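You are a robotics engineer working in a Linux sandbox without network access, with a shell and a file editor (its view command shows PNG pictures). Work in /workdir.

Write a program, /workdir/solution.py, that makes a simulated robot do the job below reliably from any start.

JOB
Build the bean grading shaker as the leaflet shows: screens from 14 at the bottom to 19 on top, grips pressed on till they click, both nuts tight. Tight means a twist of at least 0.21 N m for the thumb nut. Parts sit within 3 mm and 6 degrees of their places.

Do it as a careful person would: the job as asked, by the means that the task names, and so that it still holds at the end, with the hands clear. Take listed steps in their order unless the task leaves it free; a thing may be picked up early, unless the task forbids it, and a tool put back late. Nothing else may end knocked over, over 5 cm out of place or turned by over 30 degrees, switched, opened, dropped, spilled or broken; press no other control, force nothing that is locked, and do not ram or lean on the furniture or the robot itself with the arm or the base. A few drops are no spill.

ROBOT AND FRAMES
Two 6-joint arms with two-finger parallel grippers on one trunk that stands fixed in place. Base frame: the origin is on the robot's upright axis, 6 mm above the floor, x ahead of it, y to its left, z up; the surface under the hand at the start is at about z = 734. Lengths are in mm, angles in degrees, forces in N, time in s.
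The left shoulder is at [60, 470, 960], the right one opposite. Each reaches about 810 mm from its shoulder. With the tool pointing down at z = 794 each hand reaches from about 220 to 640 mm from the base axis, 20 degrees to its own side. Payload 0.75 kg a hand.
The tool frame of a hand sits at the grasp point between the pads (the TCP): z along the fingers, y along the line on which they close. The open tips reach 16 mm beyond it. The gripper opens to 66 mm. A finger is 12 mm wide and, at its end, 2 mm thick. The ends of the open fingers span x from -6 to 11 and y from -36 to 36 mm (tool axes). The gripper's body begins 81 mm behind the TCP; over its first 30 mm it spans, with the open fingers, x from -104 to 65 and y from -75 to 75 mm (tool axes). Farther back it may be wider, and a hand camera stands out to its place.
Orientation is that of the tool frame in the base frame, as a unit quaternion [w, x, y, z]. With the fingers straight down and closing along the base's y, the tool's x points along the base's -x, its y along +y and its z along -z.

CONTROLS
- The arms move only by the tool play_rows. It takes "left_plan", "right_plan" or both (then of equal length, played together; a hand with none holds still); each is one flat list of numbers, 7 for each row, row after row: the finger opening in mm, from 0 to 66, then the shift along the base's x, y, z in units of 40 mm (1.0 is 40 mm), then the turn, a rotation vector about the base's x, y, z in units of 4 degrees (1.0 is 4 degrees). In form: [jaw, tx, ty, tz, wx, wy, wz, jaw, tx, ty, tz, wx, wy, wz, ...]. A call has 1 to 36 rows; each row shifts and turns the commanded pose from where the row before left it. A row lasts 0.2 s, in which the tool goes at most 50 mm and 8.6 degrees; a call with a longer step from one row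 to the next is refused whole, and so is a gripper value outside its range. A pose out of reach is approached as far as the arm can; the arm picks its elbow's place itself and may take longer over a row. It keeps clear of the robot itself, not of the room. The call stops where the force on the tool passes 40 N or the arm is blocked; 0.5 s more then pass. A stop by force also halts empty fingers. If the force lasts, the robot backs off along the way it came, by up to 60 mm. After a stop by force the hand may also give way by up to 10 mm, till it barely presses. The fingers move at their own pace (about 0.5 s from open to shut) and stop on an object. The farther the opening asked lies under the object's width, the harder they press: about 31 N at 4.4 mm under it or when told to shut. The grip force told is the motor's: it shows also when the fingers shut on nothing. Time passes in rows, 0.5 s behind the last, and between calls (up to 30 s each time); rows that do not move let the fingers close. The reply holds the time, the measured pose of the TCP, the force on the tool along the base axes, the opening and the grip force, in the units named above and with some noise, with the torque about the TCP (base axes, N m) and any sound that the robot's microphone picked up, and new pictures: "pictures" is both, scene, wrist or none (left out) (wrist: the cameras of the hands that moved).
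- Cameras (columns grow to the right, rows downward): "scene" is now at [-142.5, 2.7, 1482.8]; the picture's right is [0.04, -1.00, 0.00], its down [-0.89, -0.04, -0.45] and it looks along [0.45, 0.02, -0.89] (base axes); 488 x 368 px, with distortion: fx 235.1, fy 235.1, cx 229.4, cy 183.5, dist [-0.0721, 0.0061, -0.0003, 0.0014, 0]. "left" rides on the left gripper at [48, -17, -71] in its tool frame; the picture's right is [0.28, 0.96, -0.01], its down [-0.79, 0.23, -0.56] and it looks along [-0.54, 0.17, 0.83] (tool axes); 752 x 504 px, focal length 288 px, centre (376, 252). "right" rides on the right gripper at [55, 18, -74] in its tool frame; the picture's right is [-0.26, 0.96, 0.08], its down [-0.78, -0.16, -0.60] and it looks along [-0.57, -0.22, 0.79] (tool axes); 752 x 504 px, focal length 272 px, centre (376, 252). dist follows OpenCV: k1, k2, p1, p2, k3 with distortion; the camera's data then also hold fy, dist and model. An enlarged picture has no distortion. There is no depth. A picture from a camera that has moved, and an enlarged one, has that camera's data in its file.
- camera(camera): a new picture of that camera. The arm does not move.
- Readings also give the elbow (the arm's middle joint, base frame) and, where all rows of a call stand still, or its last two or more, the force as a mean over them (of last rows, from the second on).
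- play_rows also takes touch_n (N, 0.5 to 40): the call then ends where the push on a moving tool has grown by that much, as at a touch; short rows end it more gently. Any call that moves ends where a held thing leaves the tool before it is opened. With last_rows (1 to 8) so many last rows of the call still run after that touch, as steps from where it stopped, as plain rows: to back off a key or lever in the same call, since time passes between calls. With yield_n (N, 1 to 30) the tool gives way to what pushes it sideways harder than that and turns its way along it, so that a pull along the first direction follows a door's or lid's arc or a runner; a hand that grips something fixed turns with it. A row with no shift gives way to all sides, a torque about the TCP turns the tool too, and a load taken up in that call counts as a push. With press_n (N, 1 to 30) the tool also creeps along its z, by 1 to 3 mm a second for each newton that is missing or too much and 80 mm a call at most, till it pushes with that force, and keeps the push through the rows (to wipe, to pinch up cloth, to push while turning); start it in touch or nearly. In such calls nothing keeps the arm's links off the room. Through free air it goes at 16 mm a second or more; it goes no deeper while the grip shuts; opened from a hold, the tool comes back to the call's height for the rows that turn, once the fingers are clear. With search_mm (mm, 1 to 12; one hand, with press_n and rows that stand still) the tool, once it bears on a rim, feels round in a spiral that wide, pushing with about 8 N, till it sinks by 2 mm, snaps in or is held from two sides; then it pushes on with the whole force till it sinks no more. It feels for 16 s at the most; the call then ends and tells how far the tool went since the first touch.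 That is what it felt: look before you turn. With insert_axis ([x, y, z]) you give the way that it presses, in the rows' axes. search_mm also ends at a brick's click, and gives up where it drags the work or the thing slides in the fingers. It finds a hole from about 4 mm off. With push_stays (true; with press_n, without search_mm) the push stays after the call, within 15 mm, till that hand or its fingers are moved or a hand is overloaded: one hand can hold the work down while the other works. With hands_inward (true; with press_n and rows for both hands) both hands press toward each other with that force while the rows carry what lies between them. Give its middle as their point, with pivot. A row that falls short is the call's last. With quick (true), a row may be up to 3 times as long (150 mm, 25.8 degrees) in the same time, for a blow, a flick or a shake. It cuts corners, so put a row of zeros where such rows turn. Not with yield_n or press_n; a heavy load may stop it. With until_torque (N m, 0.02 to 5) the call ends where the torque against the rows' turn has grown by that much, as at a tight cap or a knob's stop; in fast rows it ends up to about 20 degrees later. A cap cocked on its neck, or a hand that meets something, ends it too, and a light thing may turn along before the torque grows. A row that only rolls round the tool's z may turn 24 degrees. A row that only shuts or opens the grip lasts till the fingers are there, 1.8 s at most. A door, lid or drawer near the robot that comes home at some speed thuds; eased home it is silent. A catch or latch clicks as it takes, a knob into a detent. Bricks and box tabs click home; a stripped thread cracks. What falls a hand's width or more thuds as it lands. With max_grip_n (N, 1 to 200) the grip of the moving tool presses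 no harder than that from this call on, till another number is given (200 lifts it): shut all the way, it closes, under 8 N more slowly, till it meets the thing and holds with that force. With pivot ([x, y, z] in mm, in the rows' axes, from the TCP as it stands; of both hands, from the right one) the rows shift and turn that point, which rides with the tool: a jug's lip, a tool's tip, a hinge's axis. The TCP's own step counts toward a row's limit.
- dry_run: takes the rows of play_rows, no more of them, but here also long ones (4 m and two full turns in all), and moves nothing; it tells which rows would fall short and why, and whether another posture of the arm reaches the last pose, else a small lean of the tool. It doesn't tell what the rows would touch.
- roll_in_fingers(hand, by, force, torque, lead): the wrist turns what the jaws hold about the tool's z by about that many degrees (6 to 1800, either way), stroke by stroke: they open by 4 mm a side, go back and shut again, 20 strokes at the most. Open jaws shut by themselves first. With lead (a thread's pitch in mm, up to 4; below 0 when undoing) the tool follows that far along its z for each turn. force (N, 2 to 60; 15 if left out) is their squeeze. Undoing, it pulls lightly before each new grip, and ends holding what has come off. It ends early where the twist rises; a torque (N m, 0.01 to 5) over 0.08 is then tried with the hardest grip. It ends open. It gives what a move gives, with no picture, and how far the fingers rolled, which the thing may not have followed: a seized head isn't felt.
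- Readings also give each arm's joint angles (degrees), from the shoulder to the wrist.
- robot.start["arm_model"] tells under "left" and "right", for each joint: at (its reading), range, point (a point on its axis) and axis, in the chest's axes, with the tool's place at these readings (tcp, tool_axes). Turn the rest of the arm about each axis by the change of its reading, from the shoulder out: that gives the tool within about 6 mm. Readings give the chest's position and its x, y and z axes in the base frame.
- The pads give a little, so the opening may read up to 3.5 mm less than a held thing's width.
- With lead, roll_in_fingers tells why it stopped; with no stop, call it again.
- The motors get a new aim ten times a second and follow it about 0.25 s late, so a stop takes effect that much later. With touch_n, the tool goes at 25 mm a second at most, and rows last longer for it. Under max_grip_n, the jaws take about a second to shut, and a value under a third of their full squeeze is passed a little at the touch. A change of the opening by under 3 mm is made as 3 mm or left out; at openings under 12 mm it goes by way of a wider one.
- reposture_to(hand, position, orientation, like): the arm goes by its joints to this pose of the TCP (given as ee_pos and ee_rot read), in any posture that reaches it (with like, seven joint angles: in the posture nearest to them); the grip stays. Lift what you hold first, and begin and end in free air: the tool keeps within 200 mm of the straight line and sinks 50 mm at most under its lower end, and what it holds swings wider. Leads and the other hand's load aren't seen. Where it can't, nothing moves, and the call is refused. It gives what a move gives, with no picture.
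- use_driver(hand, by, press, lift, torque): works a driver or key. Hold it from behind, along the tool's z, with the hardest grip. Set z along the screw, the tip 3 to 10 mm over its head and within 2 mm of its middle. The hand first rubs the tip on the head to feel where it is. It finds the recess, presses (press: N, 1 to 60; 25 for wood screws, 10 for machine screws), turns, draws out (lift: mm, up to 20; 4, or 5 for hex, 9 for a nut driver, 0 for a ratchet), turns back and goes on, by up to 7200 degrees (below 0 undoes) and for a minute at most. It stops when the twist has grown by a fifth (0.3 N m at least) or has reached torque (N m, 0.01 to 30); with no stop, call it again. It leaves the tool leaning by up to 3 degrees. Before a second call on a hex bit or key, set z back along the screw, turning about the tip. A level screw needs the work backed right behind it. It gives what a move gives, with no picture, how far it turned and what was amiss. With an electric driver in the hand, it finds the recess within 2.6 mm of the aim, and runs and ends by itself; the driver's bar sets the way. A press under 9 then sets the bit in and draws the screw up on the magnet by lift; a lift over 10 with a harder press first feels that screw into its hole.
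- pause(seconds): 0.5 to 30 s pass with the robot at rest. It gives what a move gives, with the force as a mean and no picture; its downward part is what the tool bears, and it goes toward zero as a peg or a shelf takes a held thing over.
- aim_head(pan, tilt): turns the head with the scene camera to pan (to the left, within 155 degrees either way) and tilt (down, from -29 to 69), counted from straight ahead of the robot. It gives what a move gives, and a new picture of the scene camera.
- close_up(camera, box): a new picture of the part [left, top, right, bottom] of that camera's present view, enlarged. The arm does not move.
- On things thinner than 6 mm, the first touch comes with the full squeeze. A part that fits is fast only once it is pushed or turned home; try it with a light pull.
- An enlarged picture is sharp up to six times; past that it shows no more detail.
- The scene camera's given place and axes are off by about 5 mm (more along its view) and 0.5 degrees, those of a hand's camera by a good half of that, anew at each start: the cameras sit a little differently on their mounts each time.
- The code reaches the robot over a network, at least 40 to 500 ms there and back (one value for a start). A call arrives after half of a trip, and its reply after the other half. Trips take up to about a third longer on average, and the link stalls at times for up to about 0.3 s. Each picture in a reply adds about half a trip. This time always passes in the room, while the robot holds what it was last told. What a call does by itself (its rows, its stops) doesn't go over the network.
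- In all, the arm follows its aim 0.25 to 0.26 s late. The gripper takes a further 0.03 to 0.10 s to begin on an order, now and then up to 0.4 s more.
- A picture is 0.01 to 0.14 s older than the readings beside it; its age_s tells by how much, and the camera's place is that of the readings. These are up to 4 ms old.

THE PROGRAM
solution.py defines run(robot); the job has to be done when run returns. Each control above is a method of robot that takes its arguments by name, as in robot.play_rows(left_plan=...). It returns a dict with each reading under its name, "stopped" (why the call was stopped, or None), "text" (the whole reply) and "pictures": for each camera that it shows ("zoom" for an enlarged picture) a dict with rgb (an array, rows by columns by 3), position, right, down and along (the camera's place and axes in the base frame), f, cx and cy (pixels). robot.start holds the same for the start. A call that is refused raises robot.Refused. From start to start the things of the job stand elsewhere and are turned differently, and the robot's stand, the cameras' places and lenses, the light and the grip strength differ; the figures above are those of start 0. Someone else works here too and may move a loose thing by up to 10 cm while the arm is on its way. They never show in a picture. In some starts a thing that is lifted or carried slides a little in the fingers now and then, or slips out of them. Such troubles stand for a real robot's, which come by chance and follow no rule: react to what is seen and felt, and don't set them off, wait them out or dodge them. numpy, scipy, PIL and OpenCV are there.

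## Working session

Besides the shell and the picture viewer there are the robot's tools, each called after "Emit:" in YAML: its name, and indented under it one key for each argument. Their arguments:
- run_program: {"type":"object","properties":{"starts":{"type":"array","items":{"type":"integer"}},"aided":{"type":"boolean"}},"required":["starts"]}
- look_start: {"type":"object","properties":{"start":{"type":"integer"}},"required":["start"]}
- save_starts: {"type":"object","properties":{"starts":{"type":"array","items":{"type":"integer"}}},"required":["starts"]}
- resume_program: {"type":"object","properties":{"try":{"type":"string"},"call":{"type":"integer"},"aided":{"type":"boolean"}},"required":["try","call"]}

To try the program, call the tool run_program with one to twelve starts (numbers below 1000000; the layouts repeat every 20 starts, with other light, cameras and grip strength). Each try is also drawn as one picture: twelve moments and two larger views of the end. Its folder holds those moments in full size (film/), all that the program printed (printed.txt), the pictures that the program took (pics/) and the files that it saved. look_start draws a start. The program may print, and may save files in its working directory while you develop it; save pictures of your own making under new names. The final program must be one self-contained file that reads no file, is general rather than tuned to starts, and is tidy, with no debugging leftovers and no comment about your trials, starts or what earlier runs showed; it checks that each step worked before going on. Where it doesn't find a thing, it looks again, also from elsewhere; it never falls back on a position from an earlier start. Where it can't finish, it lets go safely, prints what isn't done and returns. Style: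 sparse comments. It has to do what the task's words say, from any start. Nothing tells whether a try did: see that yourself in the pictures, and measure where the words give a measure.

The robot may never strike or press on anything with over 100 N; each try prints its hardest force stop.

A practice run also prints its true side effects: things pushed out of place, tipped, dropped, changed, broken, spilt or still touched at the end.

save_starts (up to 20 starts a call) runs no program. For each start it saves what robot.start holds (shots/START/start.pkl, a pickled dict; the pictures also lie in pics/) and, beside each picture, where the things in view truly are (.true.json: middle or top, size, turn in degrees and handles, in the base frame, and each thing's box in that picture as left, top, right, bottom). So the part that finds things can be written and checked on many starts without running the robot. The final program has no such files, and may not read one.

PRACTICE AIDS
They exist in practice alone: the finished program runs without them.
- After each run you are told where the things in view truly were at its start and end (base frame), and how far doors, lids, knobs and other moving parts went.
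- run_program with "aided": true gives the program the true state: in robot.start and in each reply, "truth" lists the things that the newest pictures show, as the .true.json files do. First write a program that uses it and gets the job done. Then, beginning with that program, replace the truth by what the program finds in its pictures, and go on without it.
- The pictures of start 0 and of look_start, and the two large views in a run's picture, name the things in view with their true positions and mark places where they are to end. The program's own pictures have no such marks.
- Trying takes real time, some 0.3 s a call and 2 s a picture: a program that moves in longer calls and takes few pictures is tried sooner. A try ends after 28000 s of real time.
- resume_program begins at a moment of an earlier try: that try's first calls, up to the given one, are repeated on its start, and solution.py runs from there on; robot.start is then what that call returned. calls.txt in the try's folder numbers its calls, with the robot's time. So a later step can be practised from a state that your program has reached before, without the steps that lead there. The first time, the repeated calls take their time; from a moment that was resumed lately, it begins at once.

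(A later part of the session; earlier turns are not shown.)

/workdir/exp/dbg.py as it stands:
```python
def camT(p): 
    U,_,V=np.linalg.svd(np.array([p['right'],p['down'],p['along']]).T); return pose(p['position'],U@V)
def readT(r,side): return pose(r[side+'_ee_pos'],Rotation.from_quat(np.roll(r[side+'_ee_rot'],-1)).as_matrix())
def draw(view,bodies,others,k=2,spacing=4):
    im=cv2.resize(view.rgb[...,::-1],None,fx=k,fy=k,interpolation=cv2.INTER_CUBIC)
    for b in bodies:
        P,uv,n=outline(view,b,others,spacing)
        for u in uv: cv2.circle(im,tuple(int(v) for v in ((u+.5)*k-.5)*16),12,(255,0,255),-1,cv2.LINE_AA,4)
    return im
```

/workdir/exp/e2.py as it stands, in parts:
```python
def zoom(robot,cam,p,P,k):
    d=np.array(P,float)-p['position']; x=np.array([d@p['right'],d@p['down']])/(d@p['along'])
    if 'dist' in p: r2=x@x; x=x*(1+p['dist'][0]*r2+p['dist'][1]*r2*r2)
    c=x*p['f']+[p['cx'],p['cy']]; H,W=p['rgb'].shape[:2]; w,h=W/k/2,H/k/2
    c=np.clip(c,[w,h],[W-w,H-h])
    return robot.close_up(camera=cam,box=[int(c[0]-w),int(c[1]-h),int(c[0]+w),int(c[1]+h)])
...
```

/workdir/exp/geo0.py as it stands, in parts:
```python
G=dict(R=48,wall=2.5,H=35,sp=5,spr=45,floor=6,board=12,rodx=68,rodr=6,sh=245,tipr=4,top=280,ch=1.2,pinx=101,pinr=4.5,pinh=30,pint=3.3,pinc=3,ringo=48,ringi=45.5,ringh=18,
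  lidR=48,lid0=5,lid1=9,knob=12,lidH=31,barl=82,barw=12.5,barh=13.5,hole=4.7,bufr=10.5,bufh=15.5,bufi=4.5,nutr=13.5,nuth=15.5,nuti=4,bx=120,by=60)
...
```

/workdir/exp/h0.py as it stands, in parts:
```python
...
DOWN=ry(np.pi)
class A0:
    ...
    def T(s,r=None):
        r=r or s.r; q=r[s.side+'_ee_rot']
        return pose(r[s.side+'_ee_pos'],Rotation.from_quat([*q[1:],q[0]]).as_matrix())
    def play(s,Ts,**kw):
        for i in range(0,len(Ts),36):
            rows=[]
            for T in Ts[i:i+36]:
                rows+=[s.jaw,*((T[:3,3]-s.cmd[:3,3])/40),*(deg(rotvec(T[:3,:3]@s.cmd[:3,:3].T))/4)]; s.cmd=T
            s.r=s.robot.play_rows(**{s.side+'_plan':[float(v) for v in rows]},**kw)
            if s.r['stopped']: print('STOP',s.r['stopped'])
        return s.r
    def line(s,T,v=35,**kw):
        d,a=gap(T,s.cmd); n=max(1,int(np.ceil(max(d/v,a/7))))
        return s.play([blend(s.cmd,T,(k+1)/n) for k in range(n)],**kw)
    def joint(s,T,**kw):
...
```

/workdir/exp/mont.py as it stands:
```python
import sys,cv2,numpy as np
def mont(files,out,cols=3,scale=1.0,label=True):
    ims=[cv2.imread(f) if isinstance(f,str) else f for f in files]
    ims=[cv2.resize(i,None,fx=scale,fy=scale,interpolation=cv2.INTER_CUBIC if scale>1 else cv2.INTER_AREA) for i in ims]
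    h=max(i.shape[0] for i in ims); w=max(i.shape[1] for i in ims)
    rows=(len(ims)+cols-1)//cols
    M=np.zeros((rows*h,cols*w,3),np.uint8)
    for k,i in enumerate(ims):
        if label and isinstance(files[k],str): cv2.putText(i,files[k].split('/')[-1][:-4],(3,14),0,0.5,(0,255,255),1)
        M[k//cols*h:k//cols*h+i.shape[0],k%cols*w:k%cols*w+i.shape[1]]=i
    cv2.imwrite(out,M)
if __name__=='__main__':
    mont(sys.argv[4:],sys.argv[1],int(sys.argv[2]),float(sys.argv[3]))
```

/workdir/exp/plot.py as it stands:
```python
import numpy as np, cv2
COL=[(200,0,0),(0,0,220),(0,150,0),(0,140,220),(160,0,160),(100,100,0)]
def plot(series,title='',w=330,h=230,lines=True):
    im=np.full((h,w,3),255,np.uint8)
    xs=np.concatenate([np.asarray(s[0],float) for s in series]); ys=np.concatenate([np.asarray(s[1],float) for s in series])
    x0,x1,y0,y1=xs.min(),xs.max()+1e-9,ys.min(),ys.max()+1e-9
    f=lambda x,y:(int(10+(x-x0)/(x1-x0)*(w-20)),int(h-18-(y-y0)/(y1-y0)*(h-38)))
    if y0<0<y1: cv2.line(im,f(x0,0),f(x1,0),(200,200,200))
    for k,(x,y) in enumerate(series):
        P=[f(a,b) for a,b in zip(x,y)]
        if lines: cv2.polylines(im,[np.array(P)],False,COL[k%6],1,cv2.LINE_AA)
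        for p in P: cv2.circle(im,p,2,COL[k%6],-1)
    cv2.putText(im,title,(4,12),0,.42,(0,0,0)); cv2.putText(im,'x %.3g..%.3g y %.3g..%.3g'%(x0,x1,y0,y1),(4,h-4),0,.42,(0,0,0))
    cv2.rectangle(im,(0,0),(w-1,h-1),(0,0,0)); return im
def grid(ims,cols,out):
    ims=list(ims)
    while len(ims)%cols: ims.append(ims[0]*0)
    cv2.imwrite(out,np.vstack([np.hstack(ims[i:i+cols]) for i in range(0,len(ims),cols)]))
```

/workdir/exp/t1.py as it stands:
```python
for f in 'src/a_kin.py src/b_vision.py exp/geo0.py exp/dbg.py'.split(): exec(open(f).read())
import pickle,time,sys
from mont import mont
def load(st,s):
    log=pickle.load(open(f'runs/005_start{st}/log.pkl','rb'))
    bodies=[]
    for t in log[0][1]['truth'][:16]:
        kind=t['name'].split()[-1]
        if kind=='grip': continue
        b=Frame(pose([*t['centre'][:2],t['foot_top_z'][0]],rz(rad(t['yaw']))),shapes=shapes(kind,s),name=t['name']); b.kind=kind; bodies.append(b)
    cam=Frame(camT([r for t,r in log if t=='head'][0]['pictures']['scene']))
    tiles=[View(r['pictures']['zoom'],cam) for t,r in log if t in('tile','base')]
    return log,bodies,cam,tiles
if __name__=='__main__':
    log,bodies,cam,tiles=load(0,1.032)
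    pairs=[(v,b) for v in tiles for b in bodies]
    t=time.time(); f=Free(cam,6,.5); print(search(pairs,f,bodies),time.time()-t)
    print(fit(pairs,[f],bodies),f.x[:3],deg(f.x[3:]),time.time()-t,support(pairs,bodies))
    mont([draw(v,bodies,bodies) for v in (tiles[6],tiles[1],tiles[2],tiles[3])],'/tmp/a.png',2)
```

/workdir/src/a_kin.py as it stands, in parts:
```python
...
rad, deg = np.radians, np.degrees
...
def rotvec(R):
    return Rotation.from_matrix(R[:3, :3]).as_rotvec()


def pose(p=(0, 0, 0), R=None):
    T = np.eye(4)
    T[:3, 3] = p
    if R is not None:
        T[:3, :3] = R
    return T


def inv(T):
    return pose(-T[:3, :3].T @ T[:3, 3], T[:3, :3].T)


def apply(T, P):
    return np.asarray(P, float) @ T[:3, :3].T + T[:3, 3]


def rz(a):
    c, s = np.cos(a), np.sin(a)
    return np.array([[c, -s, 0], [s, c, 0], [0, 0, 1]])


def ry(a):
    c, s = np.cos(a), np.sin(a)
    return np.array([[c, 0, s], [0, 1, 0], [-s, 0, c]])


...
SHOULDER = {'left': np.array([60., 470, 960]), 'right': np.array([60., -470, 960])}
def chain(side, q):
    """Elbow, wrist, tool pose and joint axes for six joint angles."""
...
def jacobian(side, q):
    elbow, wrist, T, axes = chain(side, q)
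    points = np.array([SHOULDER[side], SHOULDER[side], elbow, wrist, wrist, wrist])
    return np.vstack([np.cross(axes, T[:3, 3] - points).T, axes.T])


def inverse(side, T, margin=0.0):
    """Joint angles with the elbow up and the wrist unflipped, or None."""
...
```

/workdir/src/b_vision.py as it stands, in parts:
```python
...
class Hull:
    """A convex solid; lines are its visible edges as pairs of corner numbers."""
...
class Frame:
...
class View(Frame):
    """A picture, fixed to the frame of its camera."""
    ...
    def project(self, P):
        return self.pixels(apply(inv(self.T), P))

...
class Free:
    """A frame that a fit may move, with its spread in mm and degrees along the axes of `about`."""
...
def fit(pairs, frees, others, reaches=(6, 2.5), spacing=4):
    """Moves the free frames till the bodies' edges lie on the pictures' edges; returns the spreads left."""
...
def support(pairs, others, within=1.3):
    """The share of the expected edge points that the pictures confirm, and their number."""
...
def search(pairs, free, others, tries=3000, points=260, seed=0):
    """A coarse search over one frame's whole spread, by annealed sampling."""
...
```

View /tmp/a0.png

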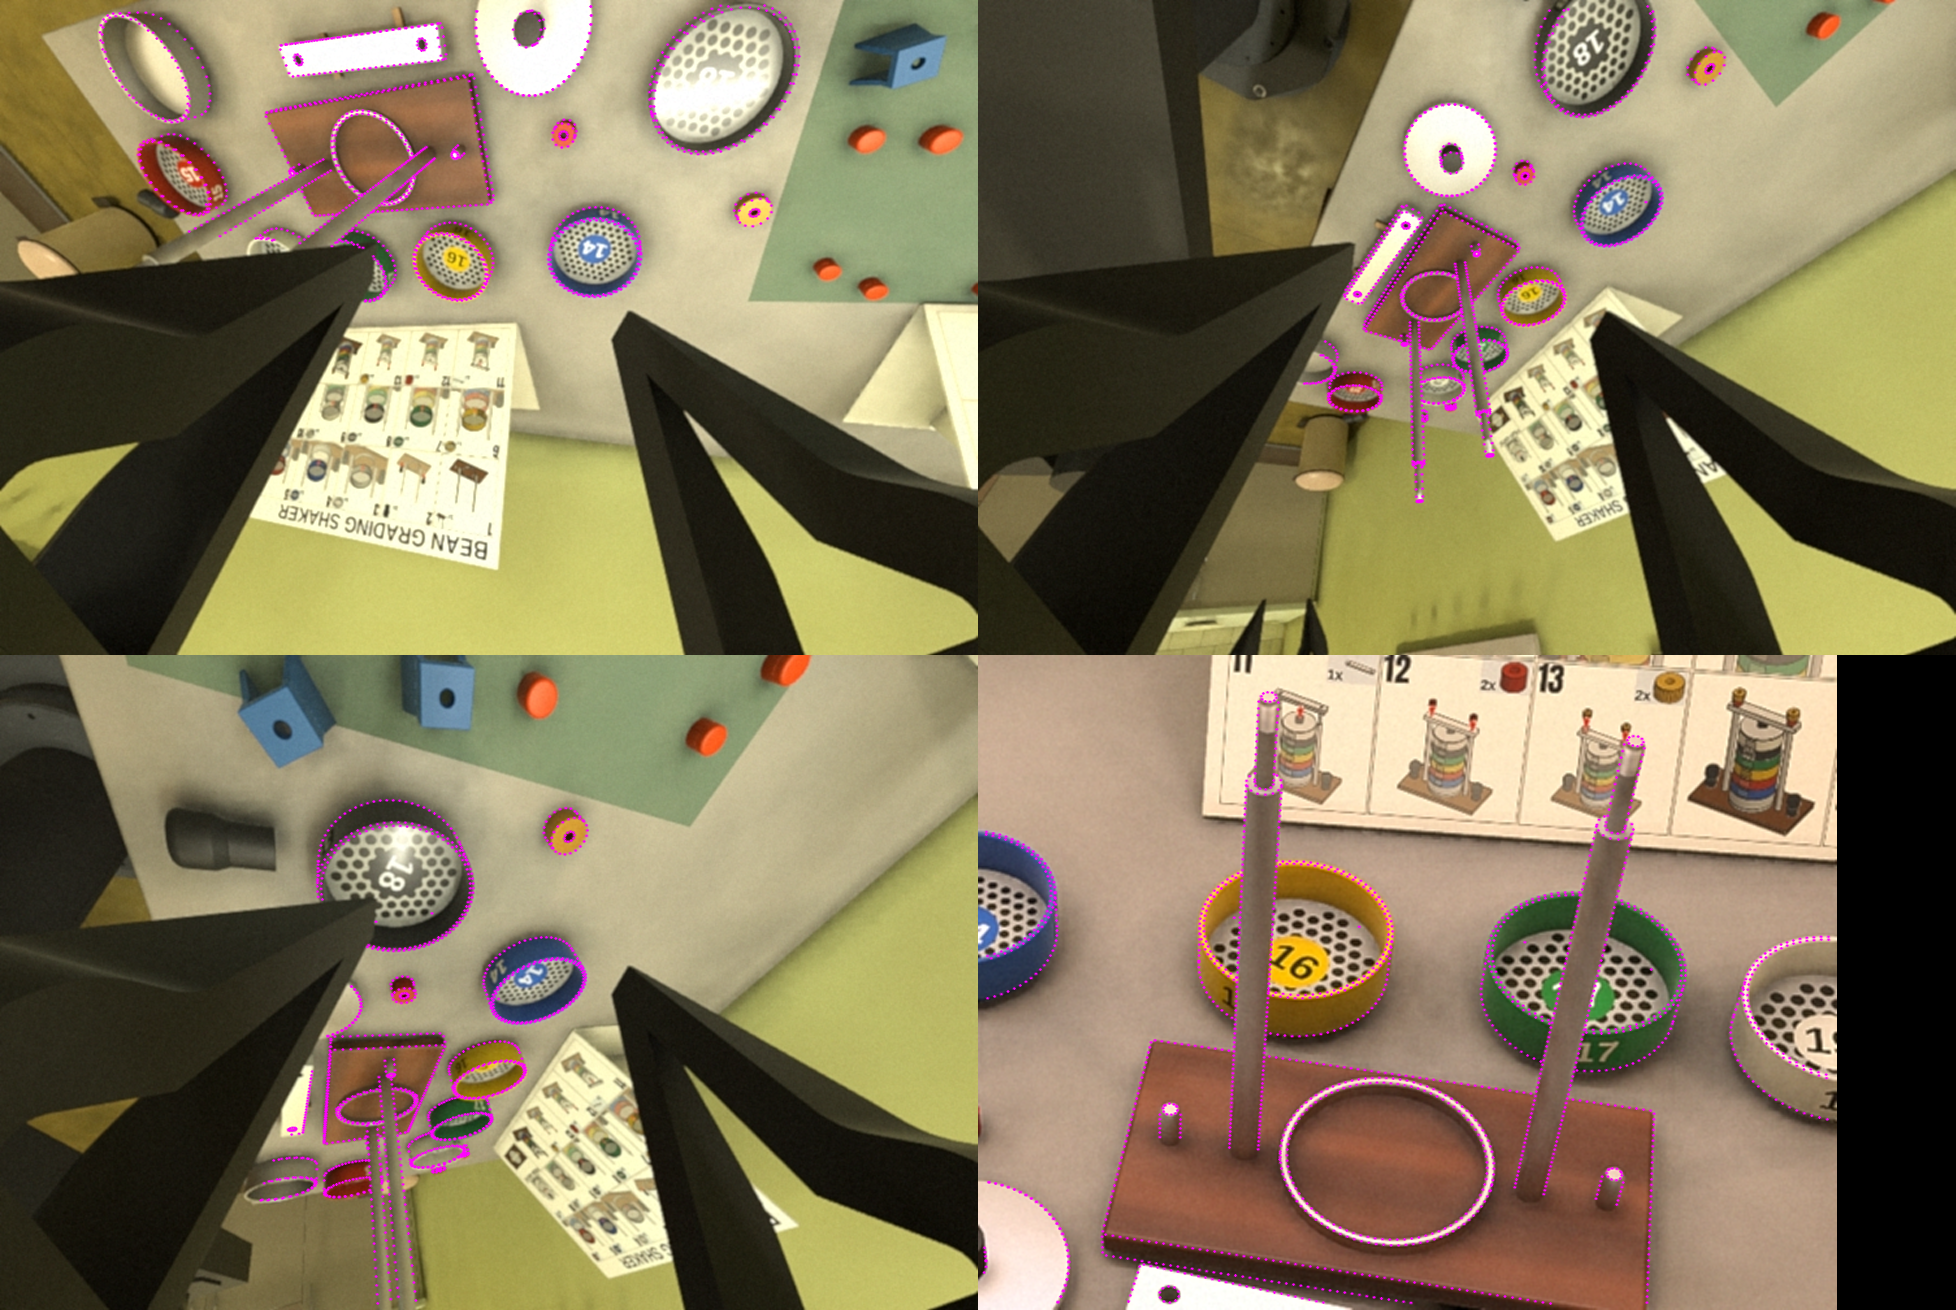

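```bash
cd /workdir && cat > exp/t3.py <<'EOF'
exec(open('exp/t1.py').read().split("if __name__")[0])
np.set_printoptions(precision=2,suppress=True,linewidth=170)
def feats(side,T):
    q=inverse(side,T,-3); J=jacobian(side,q); el,wr,_,ax=chain(side,q); R=T[:3,:3]
    S=SHOULDER[side]; com=[(.8,(S+el)/2+(el-S)*.2,1),(.75,(el+wr)/2,2),(.9,wr+R[:,2]*85-R[:,0]*8,5)]
    pts=[S,S,el,wr,wr,wr]
    tau=np.array([sum(np.cross(c-pts[j],-Z*m*9.81e-3)@ax[j] for m,c,k in com if k>=j) for j in range(6)])
    M=np.zeros((6,6)); M[:3,:3]=R; M[3:,3:]=R*rad(1)
    return np.hstack([J*rad(1),J*rad(1)*tau,M,np.diag([1,1,1,rad(1),rad(1),rad(1)])[:,:3]]),tau
sig=np.r_[[.7,1,1,2,3,3],[0.01,.3,.5,2,2,2],[3]*3,[.3]*3,[1]*3]
for st in (0,1):
  D=pickle.load(open(f'/tmp/err{st}.pkl','rb'))
  for side in('left','right'):
    A=[];y=[]
    for s,Tr,Tt,r in D:
        if s!=side: continue
        F,tau=feats(side,Tr); W=np.r_[[1/.7]*3,[1/rad(.2)]*3]
        A.append(F*W[:,None]); y.append(np.r_[Tt[:3,3]-Tr[:3,3],rotvec(Tt[:3,:3]@Tr[:3,:3].T)]*W)
    A=np.vstack(A);y=np.concatenate(y); w=np.ones(len(y))
    for _ in range(5):
        x=np.linalg.solve(A.T@(A*w[:,None])+np.diag(1/sig**2),A.T@(w*y)); w=1/(1+((y-A@x)/2)**2)
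    res=((y-A@x).reshape(-1,6)/W)*np.r_[1,1,1,[57.3]*3]
    print(st,side,len(res),'off',x[:6],'sag',x[6:12],'mount',x[12:18],x[18:]); print('  rms',np.sqrt((res**2).mean(0)),'med',np.median(abs(res),0),'max',abs(res).max(0))
print(tau)
EOF
python3 exp/t3.py
cat > exp/e3.py <<'EOF'
def run(robot):
    log=[]
    def keep(tag,r): log.append((tag,r)); return r
    arms={s:A0(robot,s) for s in('left','right')}; L,R=arms['left'],arms['right']
    keep('start',robot.start)
    for s,a in arms.items():
        g=1 if s=='left' else -1
        a.line(pose([*a.cmd[:2,3],1085],DOWN))
        a.joint(pose([330,400*g,1080],rz(rad(-65*g))@DOWN))
    p0=keep('head',robot.aim_head(pan=0,tilt=50))['pictures']['scene']
    # left looks at the right hand's fingers
    L.joint(pose([330,230,1150],rz(rad(-90))@ry(rad(-55))@DOWN))
    for yaw,jaw in((0,66),(90,66),(45,66),(90,20),(90,0)):
        R.jaw=jaw; R.joint(pose([315,-70,1085],rz(rad(yaw))@DOWN)); r=keep('hand',R.play([R.cmd]*3,pictures='wrist'))
        p=keep('side',robot.camera(camera='left'))['pictures']['left']
        keep('sidez',zoom(robot,'left',p,[315,-70,1150],3.2)); keep('sidez2',zoom(robot,'left',p,[315,-70,1100],6))
    R.jaw=66; R.joint(pose([330,-400,1080],rz(rad(65))@DOWN))
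    L.joint(pose([290,200,900],rz(rad(-70))@ry(rad(-25))@DOWN))
    p=keep('low',L.line(pose([300,190,752],rz(rad(-70))@ry(rad(-45))@DOWN),v=15,pictures='wrist'))['pictures']['left']
    for P in [(402,89,750),(294,-318,750),(362,-72,750),(465,-30,760),(490,97,742),(619,103,750)]:
        keep('lowz',zoom(robot,'left',p,P,3 if P[0]==402 else 5))
    pickle.dump(log,open('log.pkl','wb'))
EOF
(cat src/a_kin.py exp/h0.py exp/e2.py exp/e3.py) > solution.py
```

```text
0 left 18 off [ 0.8   0.43 -0.47 -1.58  2.45 -1.98] sag [ 0.   -0.05 -0.03  0.11  0.35 -0.77] mount [-0.71 -1.54  3.32  0.31 -0.23 -0.02] [ 4.02  1.59 -0.81]
  rms [0.58 1.44 1.2  0.26 0.14 0.13] med [0.53 0.7  0.8  0.2  0.08 0.1 ] max [1.29 3.16 3.34 0.54 0.34 0.23]
0 right 17 off [ 0.19 -0.83  0.63 -0.13 -2.2  -0.58] sag [ 0.    0.06 -0.04  0.74  0.19  0.05] mount [-2.52 -2.8  -1.01  0.47  0.01 -0.01] [-4.95 -1.31 -0.36]
  rms [0.33 0.62 0.39 0.1  0.07 0.08] med [0.31 0.5  0.36 0.08 0.06 0.07] max [0.59 1.33 0.69 0.21 0.12 0.18]
1 left 17 off [-0.4  -0.71  0.9   0.09 -2.41 -1.01] sag [ 0.    0.05 -0.13  0.26 -0.06 -0.15] mount [-2.17 -4.28 -0.92 -0.04 -0.26 -0.01] [-5.07  1.36 -0.6 ]
  rms [0.33 0.81 0.4  0.06 0.09 0.04] med [0.21 0.61 0.26 0.04 0.05 0.02] max [0.82 2.02 1.02 0.12 0.24 0.09]
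1 right 20 off [-0.55 -0.3   0.11  1.91 -1.02 -0.37] sag [ 0.    0.01 -0.04  0.1   0.1  -0.16] mount [ 3.49  0.07 -3.69 -0.02 -0.01 -0.  ] [-3.7  -2.17 -0.8 ]
  rms [0.38 0.4  0.35 0.07 0.05 0.03] med [0.24 0.17 0.28 0.04 0.03 0.02] max [0.94 1.32 0.72 0.24 0.13 0.06]
[0.   6.57 3.95 0.1  0.23 0.01]
```

Emit:
run_program:
  starts: [20]
  aided: true

```text
start 20: the program ran to its end; ended at 46 s after 40 calls; force stops 0; side effects: none; picture: runs/006_start20/film.png
truly, at the start (base frame, mm): catch pan middle [294.0, -318.0, 752.0], turned -164.0 degrees; blue grading screen middle [619.0, 103.0, 752.0], turned -118.0 degrees; red grading screen middle [392.0, -402.0, 752.0], turned -101.0 degrees; yellow grading screen middle [597.0, -71.0, 752.0], turned -127.0 degrees; green grading screen middle [574.0, -216.0, 752.0], turned -89.0 degrees; black grading screen middle [487.0, 224.0, 752.0], turned -119.0 degrees; white grading screen middle [543.0, -340.0, 752.0], turned -98.0 degrees; shaker lid middle [402.0, 89.0, 750.0], turned -110.0 degrees; clamp bar middle [362.0, -72.0, 749.0], turned -104.0 degrees; rubber buffer middle [490.0, 97.0, 742.0], turned -22.0 degrees; thumb nut middle [609.0, 256.0, 742.0], turned -86.0 degrees; shaker grip middle [392.0, 248.0, 749.0], turned -11.0 degrees; thumb nut middle [556.0, -497.0, 742.0], turned -180.0 degrees; shaker grip middle [409.0, -496.0, 749.0], turned -127.0 degrees; shaker base middle [453.0, -108.0, 878.0], turned -100.0 degrees; wooden ribs middle [359.0, -69.0, 738.0], turned -97.0 degrees
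truly, at the end (base frame, mm): catch pan middle [294.0, -318.0, 752.0], turned -164.0 degrees; blue grading screen middle [619.0, 103.0, 752.0], turned -118.0 degrees; red grading screen middle [392.0, -402.0, 752.0], turned -101.0 degrees; yellow grading screen middle [597.0, -71.0, 752.0], turned -127.0 degrees; green grading screen middle [574.0, -216.0, 752.0], turned -89.0 degrees; black grading screen middle [487.0, 224.0, 752.0], turned -119.0 degrees; white grading screen middle [543.0, -340.0, 752.0], turned -98.0 degrees; shaker lid middle [402.0, 89.0, 750.0], turned -110.0 degrees; clamp bar middle [362.0, -72.0, 749.0], turned -104.0 degrees; rubber buffer middle [490.0, 97.0, 742.0], turned -22.0 degrees; rubber buffer middle [604.0, -433.0, 742.0], turned 111.0 degrees; thumb nut middle [609.0, 256.0, 742.0], turned -86.0 degrees; shaker grip middle [392.0, 248.0, 749.0], turned -11.0 degrees; thumb nut middle [556.0, -497.0, 742.0], turned -180.0 degrees; shaker grip middle [409.0, -496.0, 749.0], turned -127.0 degrees; stirring paddle middle [439.0, 317.0, 759.0], turned -63.0 degrees
```

```bash
cd /workdir && cat > exp/t4.py <<'EOF'
exec(open('exp/t1.py').read().split("if __name__")[0])
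log=pickle.load(open('runs/006_start20/log.pkl','rb'))
g=lambda tag:[np.ascontiguousarray(list(r['pictures'].values())[0]['rgb'][::-1,::-1,::-1]) for t,r in log if t==tag]
mont(g('lowz'),'/tmp/a.png',3,.8); a=g('sidez'); b=g('sidez2'); c=g('hand'); mont([a[0],a[1],a[4],b[0],b[3],b[4],c[1],c[3],c[4]],'/tmp/b.png',3,.85)
EOF
python3 exp/t4.py
```

```text
(no output)
```

View /tmp/a.png

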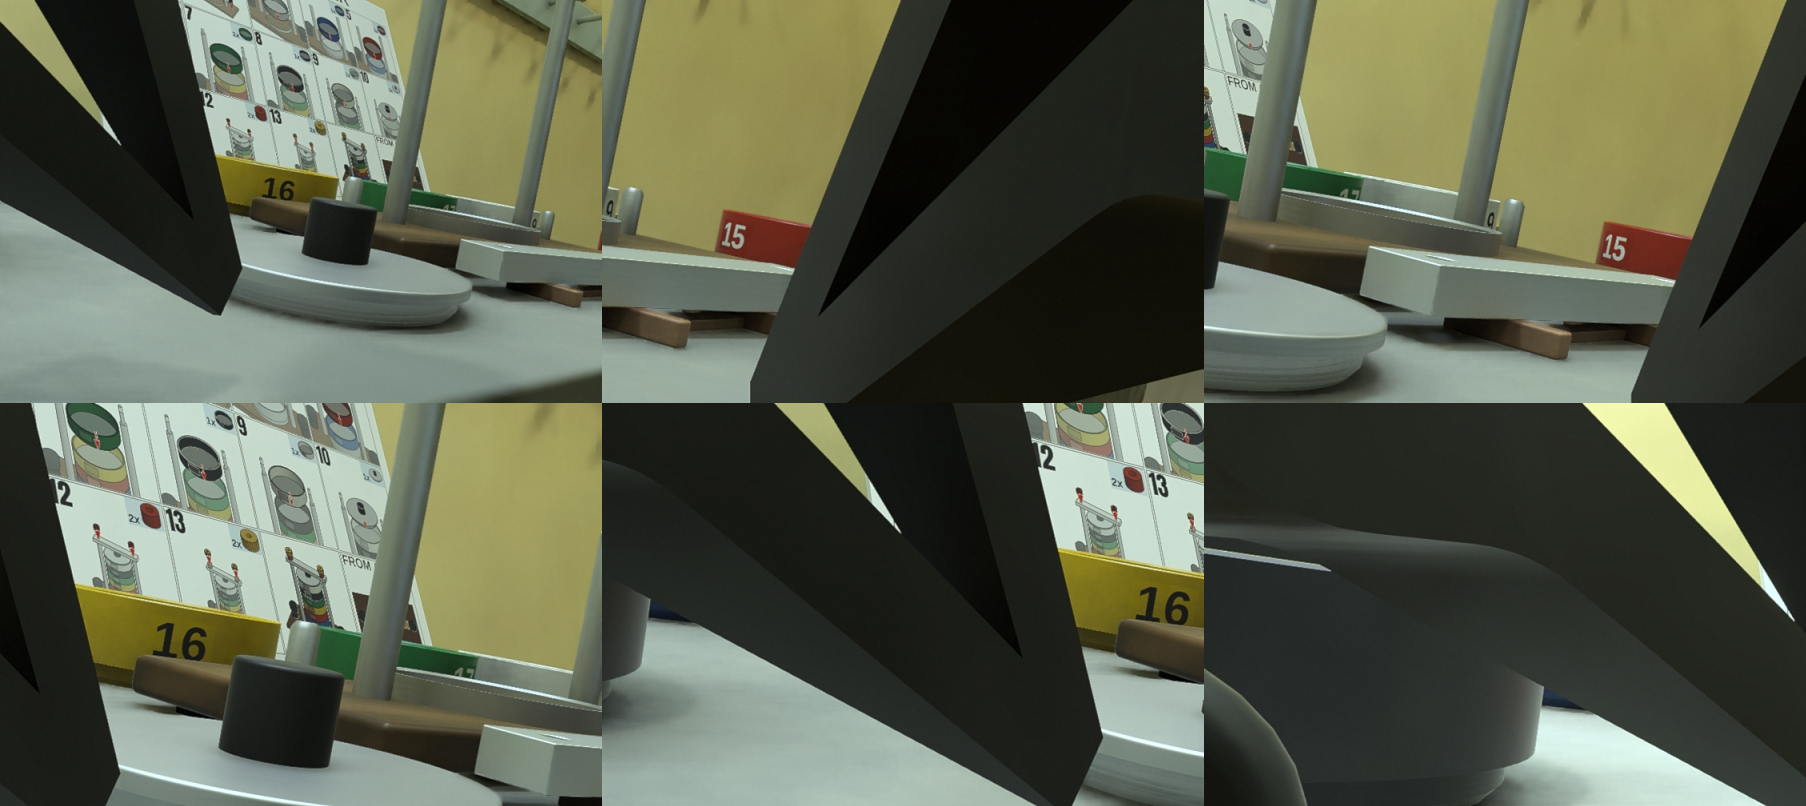

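View /tmp/b.png

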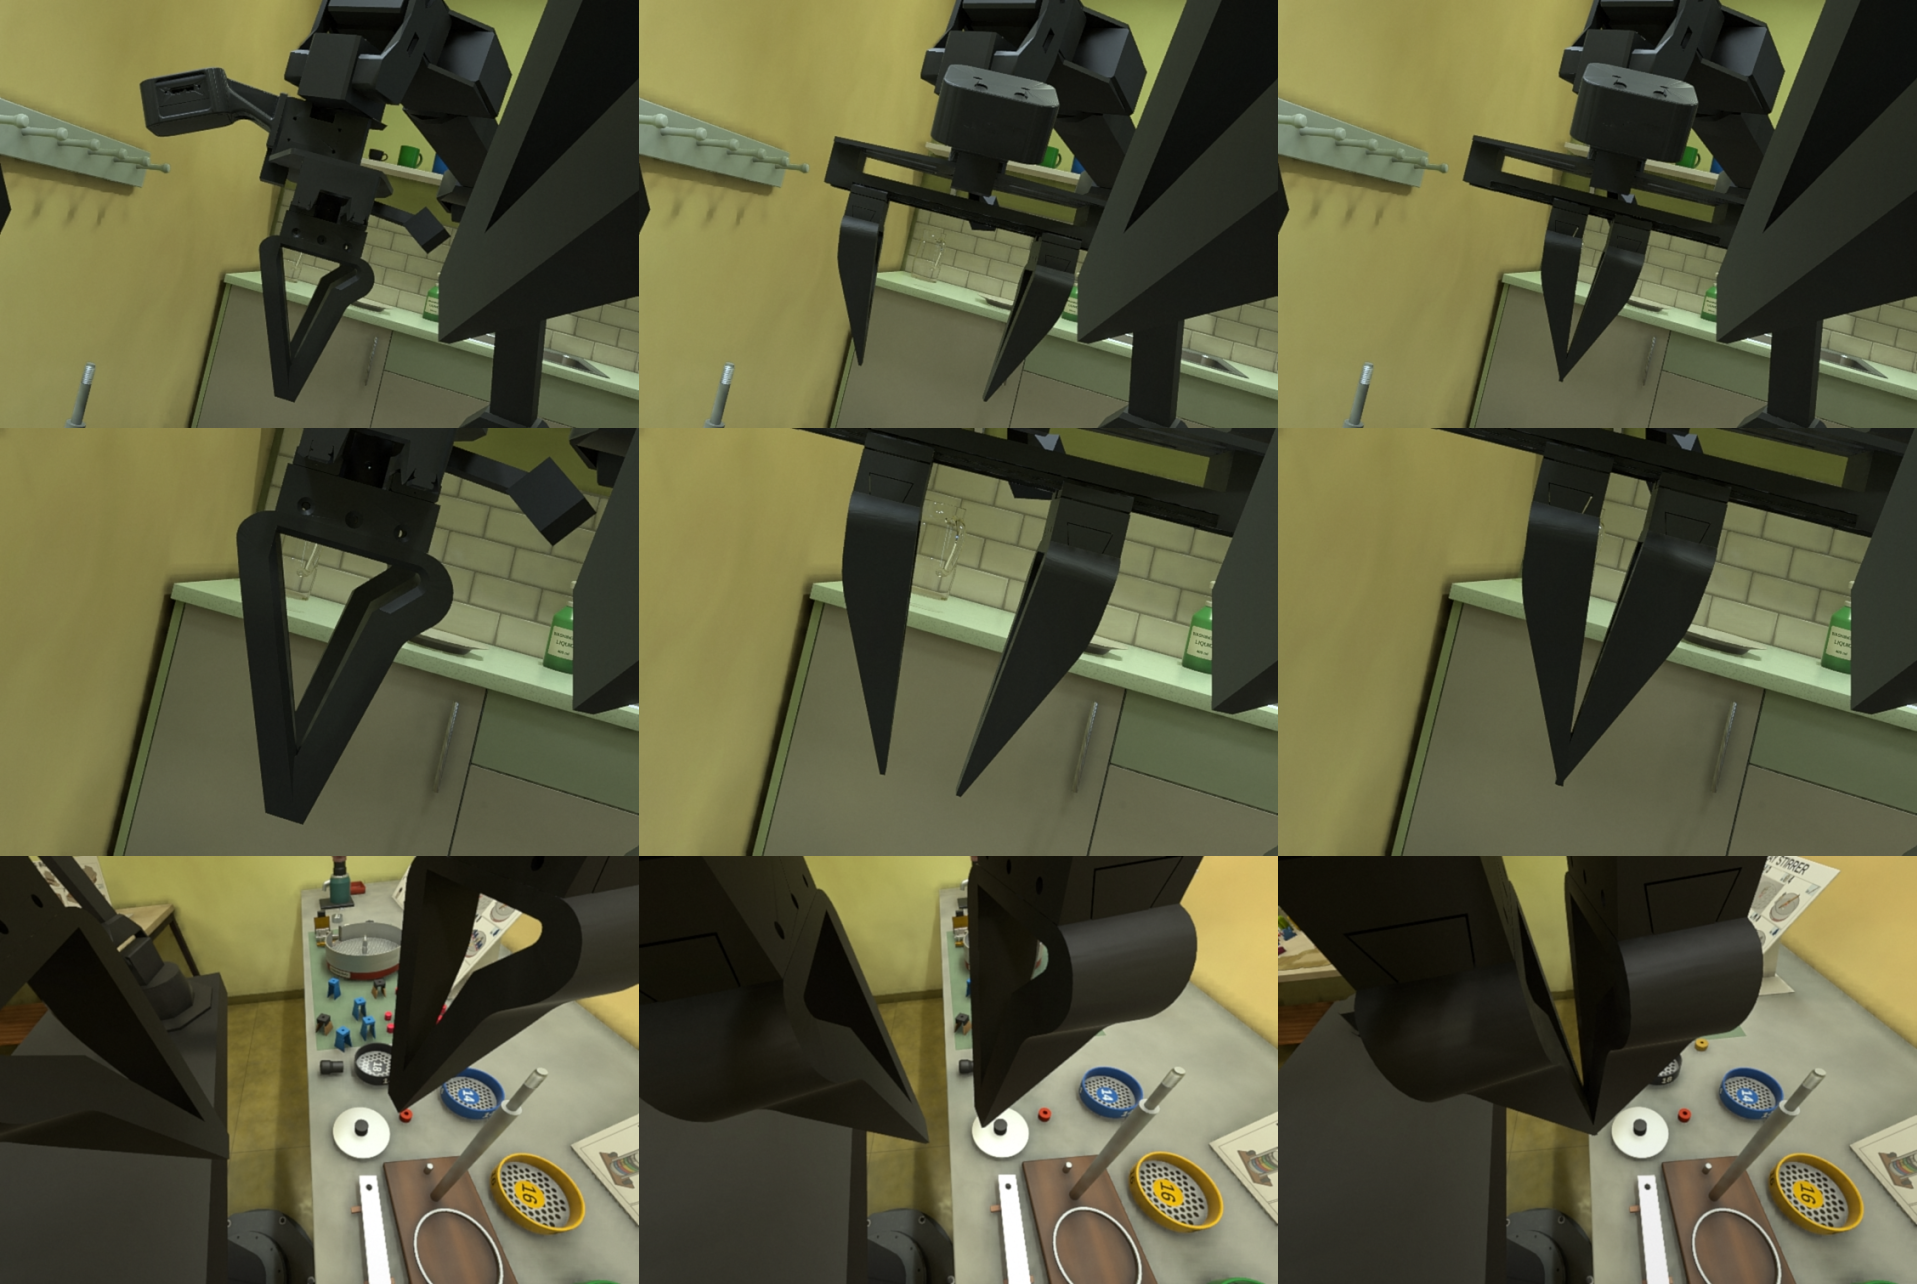

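```bash
cd /workdir && cat > exp/t4.py <<'EOF'
exec(open('exp/t1.py').read().split("if __name__")[0])
np.set_printoptions(precision=2,suppress=True,linewidth=170)
g,Ts,_=pickle.load(open('/tmp/geo0.pkl','rb')); G.update(g)
_,bodies,_,_=load(0,1.032)
for b,(n,T) in zip(bodies,Ts): b.T=T
log=pickle.load(open('runs/006_start20/log.pkl','rb')); r0=log[0][1]
print([t['size'] for t in r0['truth']][-4:])
def fingers(w):
    return [Hull([(x,k*(w/2+y),z) for x,y,z in [(-4,0,17),(8,0,17),(-4,2,17),(8,2,17),(-26,8,-45),(28,8,-35),(-26,30,-45),(28,30,-35),(20,30,-75),(20,8,-75),(-20,8,-75)]]) for k in(-1,1)]
def reg(r,side,w=66):
    p=r['pictures'][side]
    hand=Frame(camT(p)@inv(camT(r0['pictures'][side]))@readT(r0,side),shapes=fingers(w)); c=Frame(inv(hand.T)@camT(p),hand); v=View(p,c)
    pr=[(v,b) for b in bodies]; f=Free(hand,6,3)
    sc=search(pr,f,bodies+[hand],tries=8000); fit(pr,[f],bodies+[hand]); print(side,sc,support(pr,bodies+[hand]),f.x[:3],deg(f.x[3:]))
    return hand,c
ims=[]
def ortho(v,T,ax,other,lo,hi,k):
    a=np.arange(lo[0],hi[0],1/k); z=np.arange(lo[1],hi[1],1/k); A,Zz=np.meshgrid(a,z); P=np.zeros((*A.shape,3)); P[...,ax]=A; P[...,2]=Zz; P[...,1-ax]=other(Zz)
    uv=v.project(apply(T,P.reshape(-1,3))).reshape(*A.shape,2).astype(np.float32)
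    im=cv2.remap(v.rgb[...,::-1],uv,None,cv2.INTER_CUBIC); im=(255*(im/255.)**.55).astype(np.uint8)
    st=10 if k>4 else 20
    for x in range(-200,200,st):
        cv2.line(im,(int((x-lo[0])*k),0),(int((x-lo[0])*k),9999),(0,0,255) if x==0 else (255,200,0)); cv2.putText(im,str(x),(int((x-lo[0])*k)+1,10),0,.35,(0,0,255))
    for x in range(-300,200,st):
        cv2.line(im,(0,int((x-lo[1])*k)),(9999,int((x-lo[1])*k)),(0,0,255) if x==0 else (255,200,0)); cv2.putText(im,str(x),(0,int((x-lo[1])*k)-1),0,.35,(0,0,255))
    return im
i=[k for k,(t,r) in enumerate(log) if t=='hand']
A=[];B=[]
for n,ax in((0,0),(1,1),(3,1)):
    k=i[n]; w=log[k][1]['right_gripper_width']; print(w)
    H,_=reg(log[k][1],'right',w); _,c=reg(log[k+1][1],'left')
    v1=View(log[k+2][1]['pictures']['zoom'],c); v2=View(log[k+3][1]['pictures']['zoom'],c)
    print(apply(inv(H.T),c.p))
    if n<2: A.append(ortho(v1,H.T,ax,lambda z:0*z,(-125,-230),(105,30),2.6))
    if n!=1: B.append(ortho(v2,H.T,ax,(lambda z:np.minimum(33+(16-z)*.45,60)) if ax==0 else (lambda z:np.maximum(-2-(16-z)*.37,-22)),(-46,-75),(46,25),6.5))
mont(A+B,'/tmp/a.png',2)
EOF
python3 exp/t4.py
```

```text
[[28.0, 28.0, 16.0], [32.0, 32.0, 50.0], [248.0, 124.0, 289.0], [92.0, 38.0, 8.0]]
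66.0
right 0.7798075551458594 (np.float64(0.8885647607934656), 1714) [ 3.96  0.38 -3.22] [-2.07 -1.33 -0.48]
left 0.7642938422520174 (np.float64(0.9264516129032258), 775) [ 0.6   0.24 -9.86] [ 2.35 -1.32 -2.73]
[-14.17 403.23 -53.53]
66.0
right 0.8494359513824823 (np.float64(0.9556561085972851), 1105) [-6.14 -0.87 -3.51] [ 1.19 -2.06 -0.47]
left 0.7612234576127085 (np.float64(0.9382239382239382), 777) [ 0.73  0.19 -9.6 ] [ 2.34 -1.33 -2.72]
[-396.36   -5.92  -51.4 ]
20.6
right 0.8120572671067045 (np.float64(0.9628886659979939), 997) [-6.3  -0.9  -3.15] [ 1.16 -2.05 -0.46]
left 0.7530502607321597 (np.float64(0.9344473007712082), 778) [ 0.72  0.24 -9.8 ] [ 2.34 -1.32 -2.7 ]
[-396.81   -4.02  -51.69]
```

View /tmp/a.png

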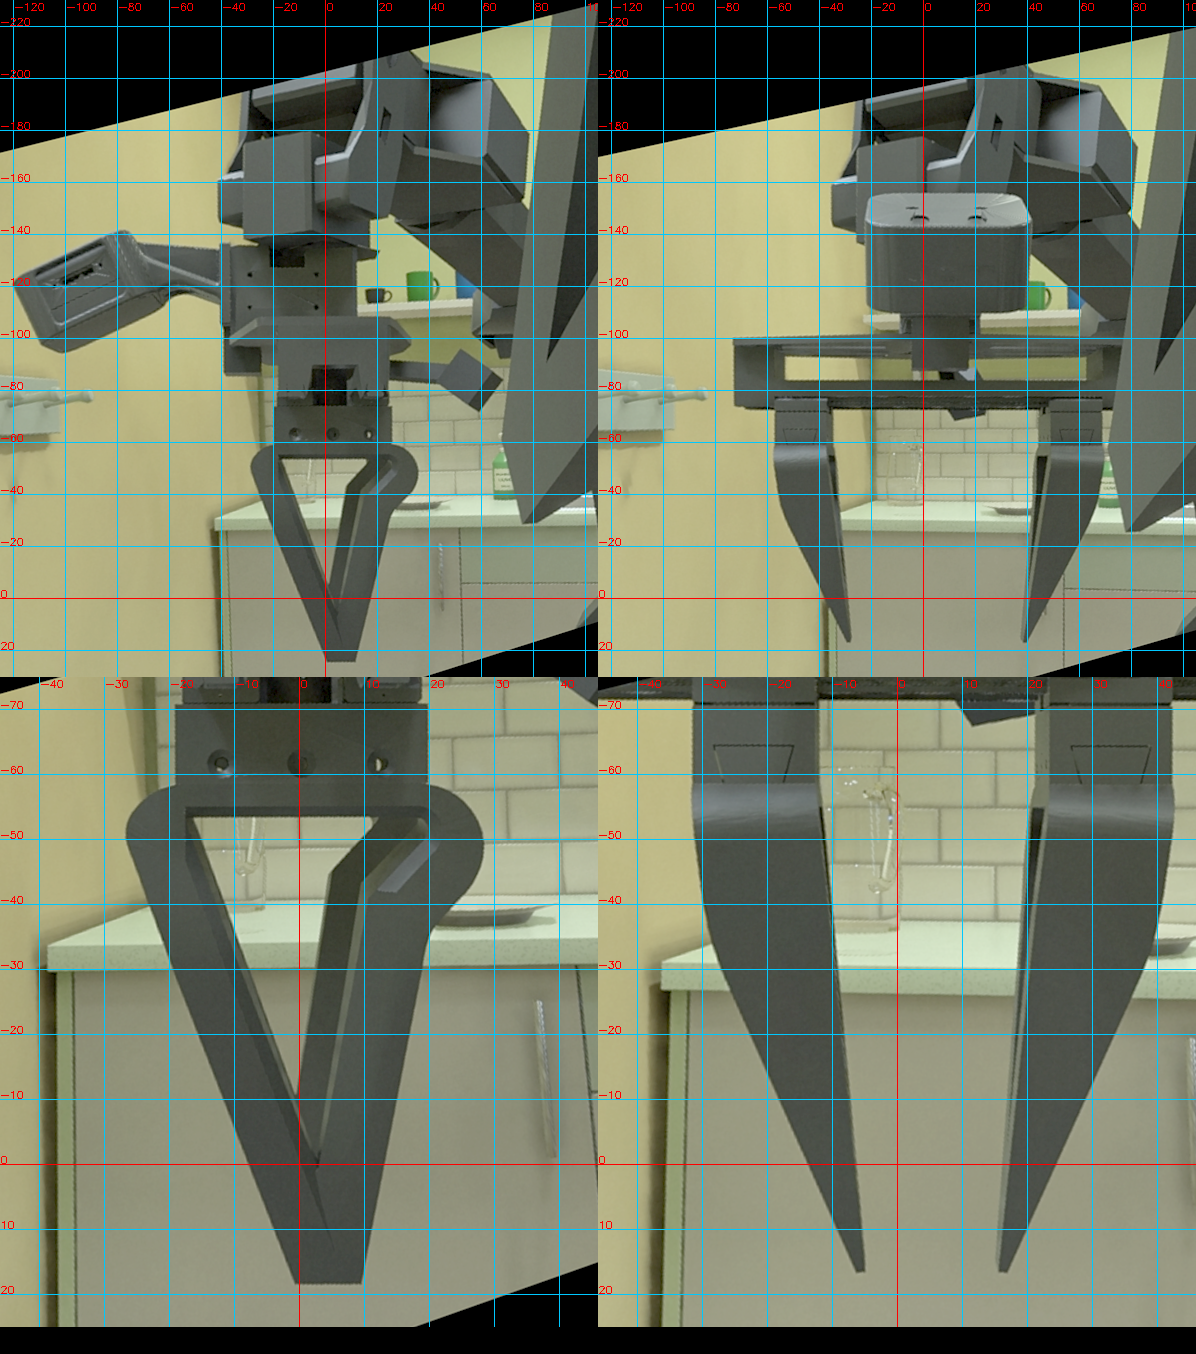

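```bash
cd /workdir
sed -i 's/,\[1\]\*3\]/,[6]*3]/' exp/t3.py; python3 exp/t3.py
cat > exp/e4.py <<'EOF'
def run(robot):
    log=[]
    def keep(tag,r): log.append((tag,r)); return r
    arms={s:A0(robot,s) for s in('left','right')}
    keep('start',robot.start)
    for s,a in arms.items():
        g=1 if s=='left' else -1
        a.line(pose([*a.cmd[:2,3],1085],DOWN))
        keep('park',a.joint(pose([330,470*g,1080],rz(rad(-65*g))@DOWN),pictures='wrist'))
    r=keep('head',robot.aim_head(pan=0,tilt=50)); p=r['pictures']['scene']
    k=850/p['f']
    for P in [(370,330),(370,-20),(370,-370),(640,370),(640,-20),(640,-410)]:
        keep('tile',zoom(robot,'scene',p,[*P,745],k))
    by=np.mean([t['centre'][1] for t in robot.start['truth'] if 'screen' in t['name']])
    keep('base',zoom(robot,'scene',p,[450,by,885],1100/p['f']))
    for s,a in arms.items():
        g=1 if s=='left' else -1
        for P,yaw,lean,roll in [((340,by+230*g,1085),50,25,-45),((400,by+330*g,890),40,5,70)]:
            a.joint(pose(P,rz(rad(-g*yaw))@ry(-rad(lean))@rz(rad(-g*roll))@DOWN)); keep('view',a.play([a.cmd],pictures='wrist'))
    pickle.dump(log,open('log.pkl','wb'))
EOF
(cat src/a_kin.py exp/h0.py exp/e2.py exp/e4.py) > solution.py
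```

```text
0 left 18 off [ 0.29 -0.71  0.42 -1.62  2.62 -2.45] sag [ 0.    0.01 -0.09 -0.09 -0.27 -0.67] mount [-0.38 -1.74  1.05  0.16 -0.16 -0.02] [ 9.88  1.86 -4.56]
  rms [0.59 0.91 1.28 0.18 0.12 0.14] med [0.4  0.38 0.89 0.13 0.08 0.11] max [1.57 2.61 3.56 0.42 0.29 0.28]
0 right 17 off [ 0.13 -0.22  0.13 -0.18 -2.1  -0.62] sag [ 0.    0.02 -0.04  0.61  0.28  0.03] mount [-2.6  -2.82 -0.57  0.46 -0.01 -0.01] [-7.36 -1.08  0.12]
  rms [0.21 0.35 0.3  0.1  0.07 0.07] med [0.18 0.21 0.22 0.07 0.06 0.06] max [0.39 0.9  0.58 0.2  0.13 0.14]
1 left 17 off [-0.02  0.05 -0.07  0.11 -2.22 -0.68] sag [ 0.    0.   -0.07  0.04 -0.03 -0.23] mount [-2.42 -4.1  -0.9   0.06 -0.24 -0.01] [-9.3  0.9 -1.2]
  rms [0.19 0.24 0.25 0.05 0.06 0.03] med [0.16 0.17 0.1  0.02 0.04 0.02] max [0.43 0.56 0.56 0.15 0.17 0.06]
1 right 20 off [-0.57 -0.01 -0.15  1.89 -0.94 -0.38] sag [ 0.   -0.   -0.05 -0.05  0.04 -0.22] mount [ 3.35 -0.03 -4.04 -0.02  0.01 -0.  ] [-4.99 -2.4  -1.34]
  rms [0.32 0.25 0.29 0.07 0.05 0.03] med [0.21 0.1  0.22 0.02 0.03 0.02] max [0.75 0.86 0.57 0.23 0.11 0.06]
[0.   6.57 3.95 0.1  0.23 0.01]
```

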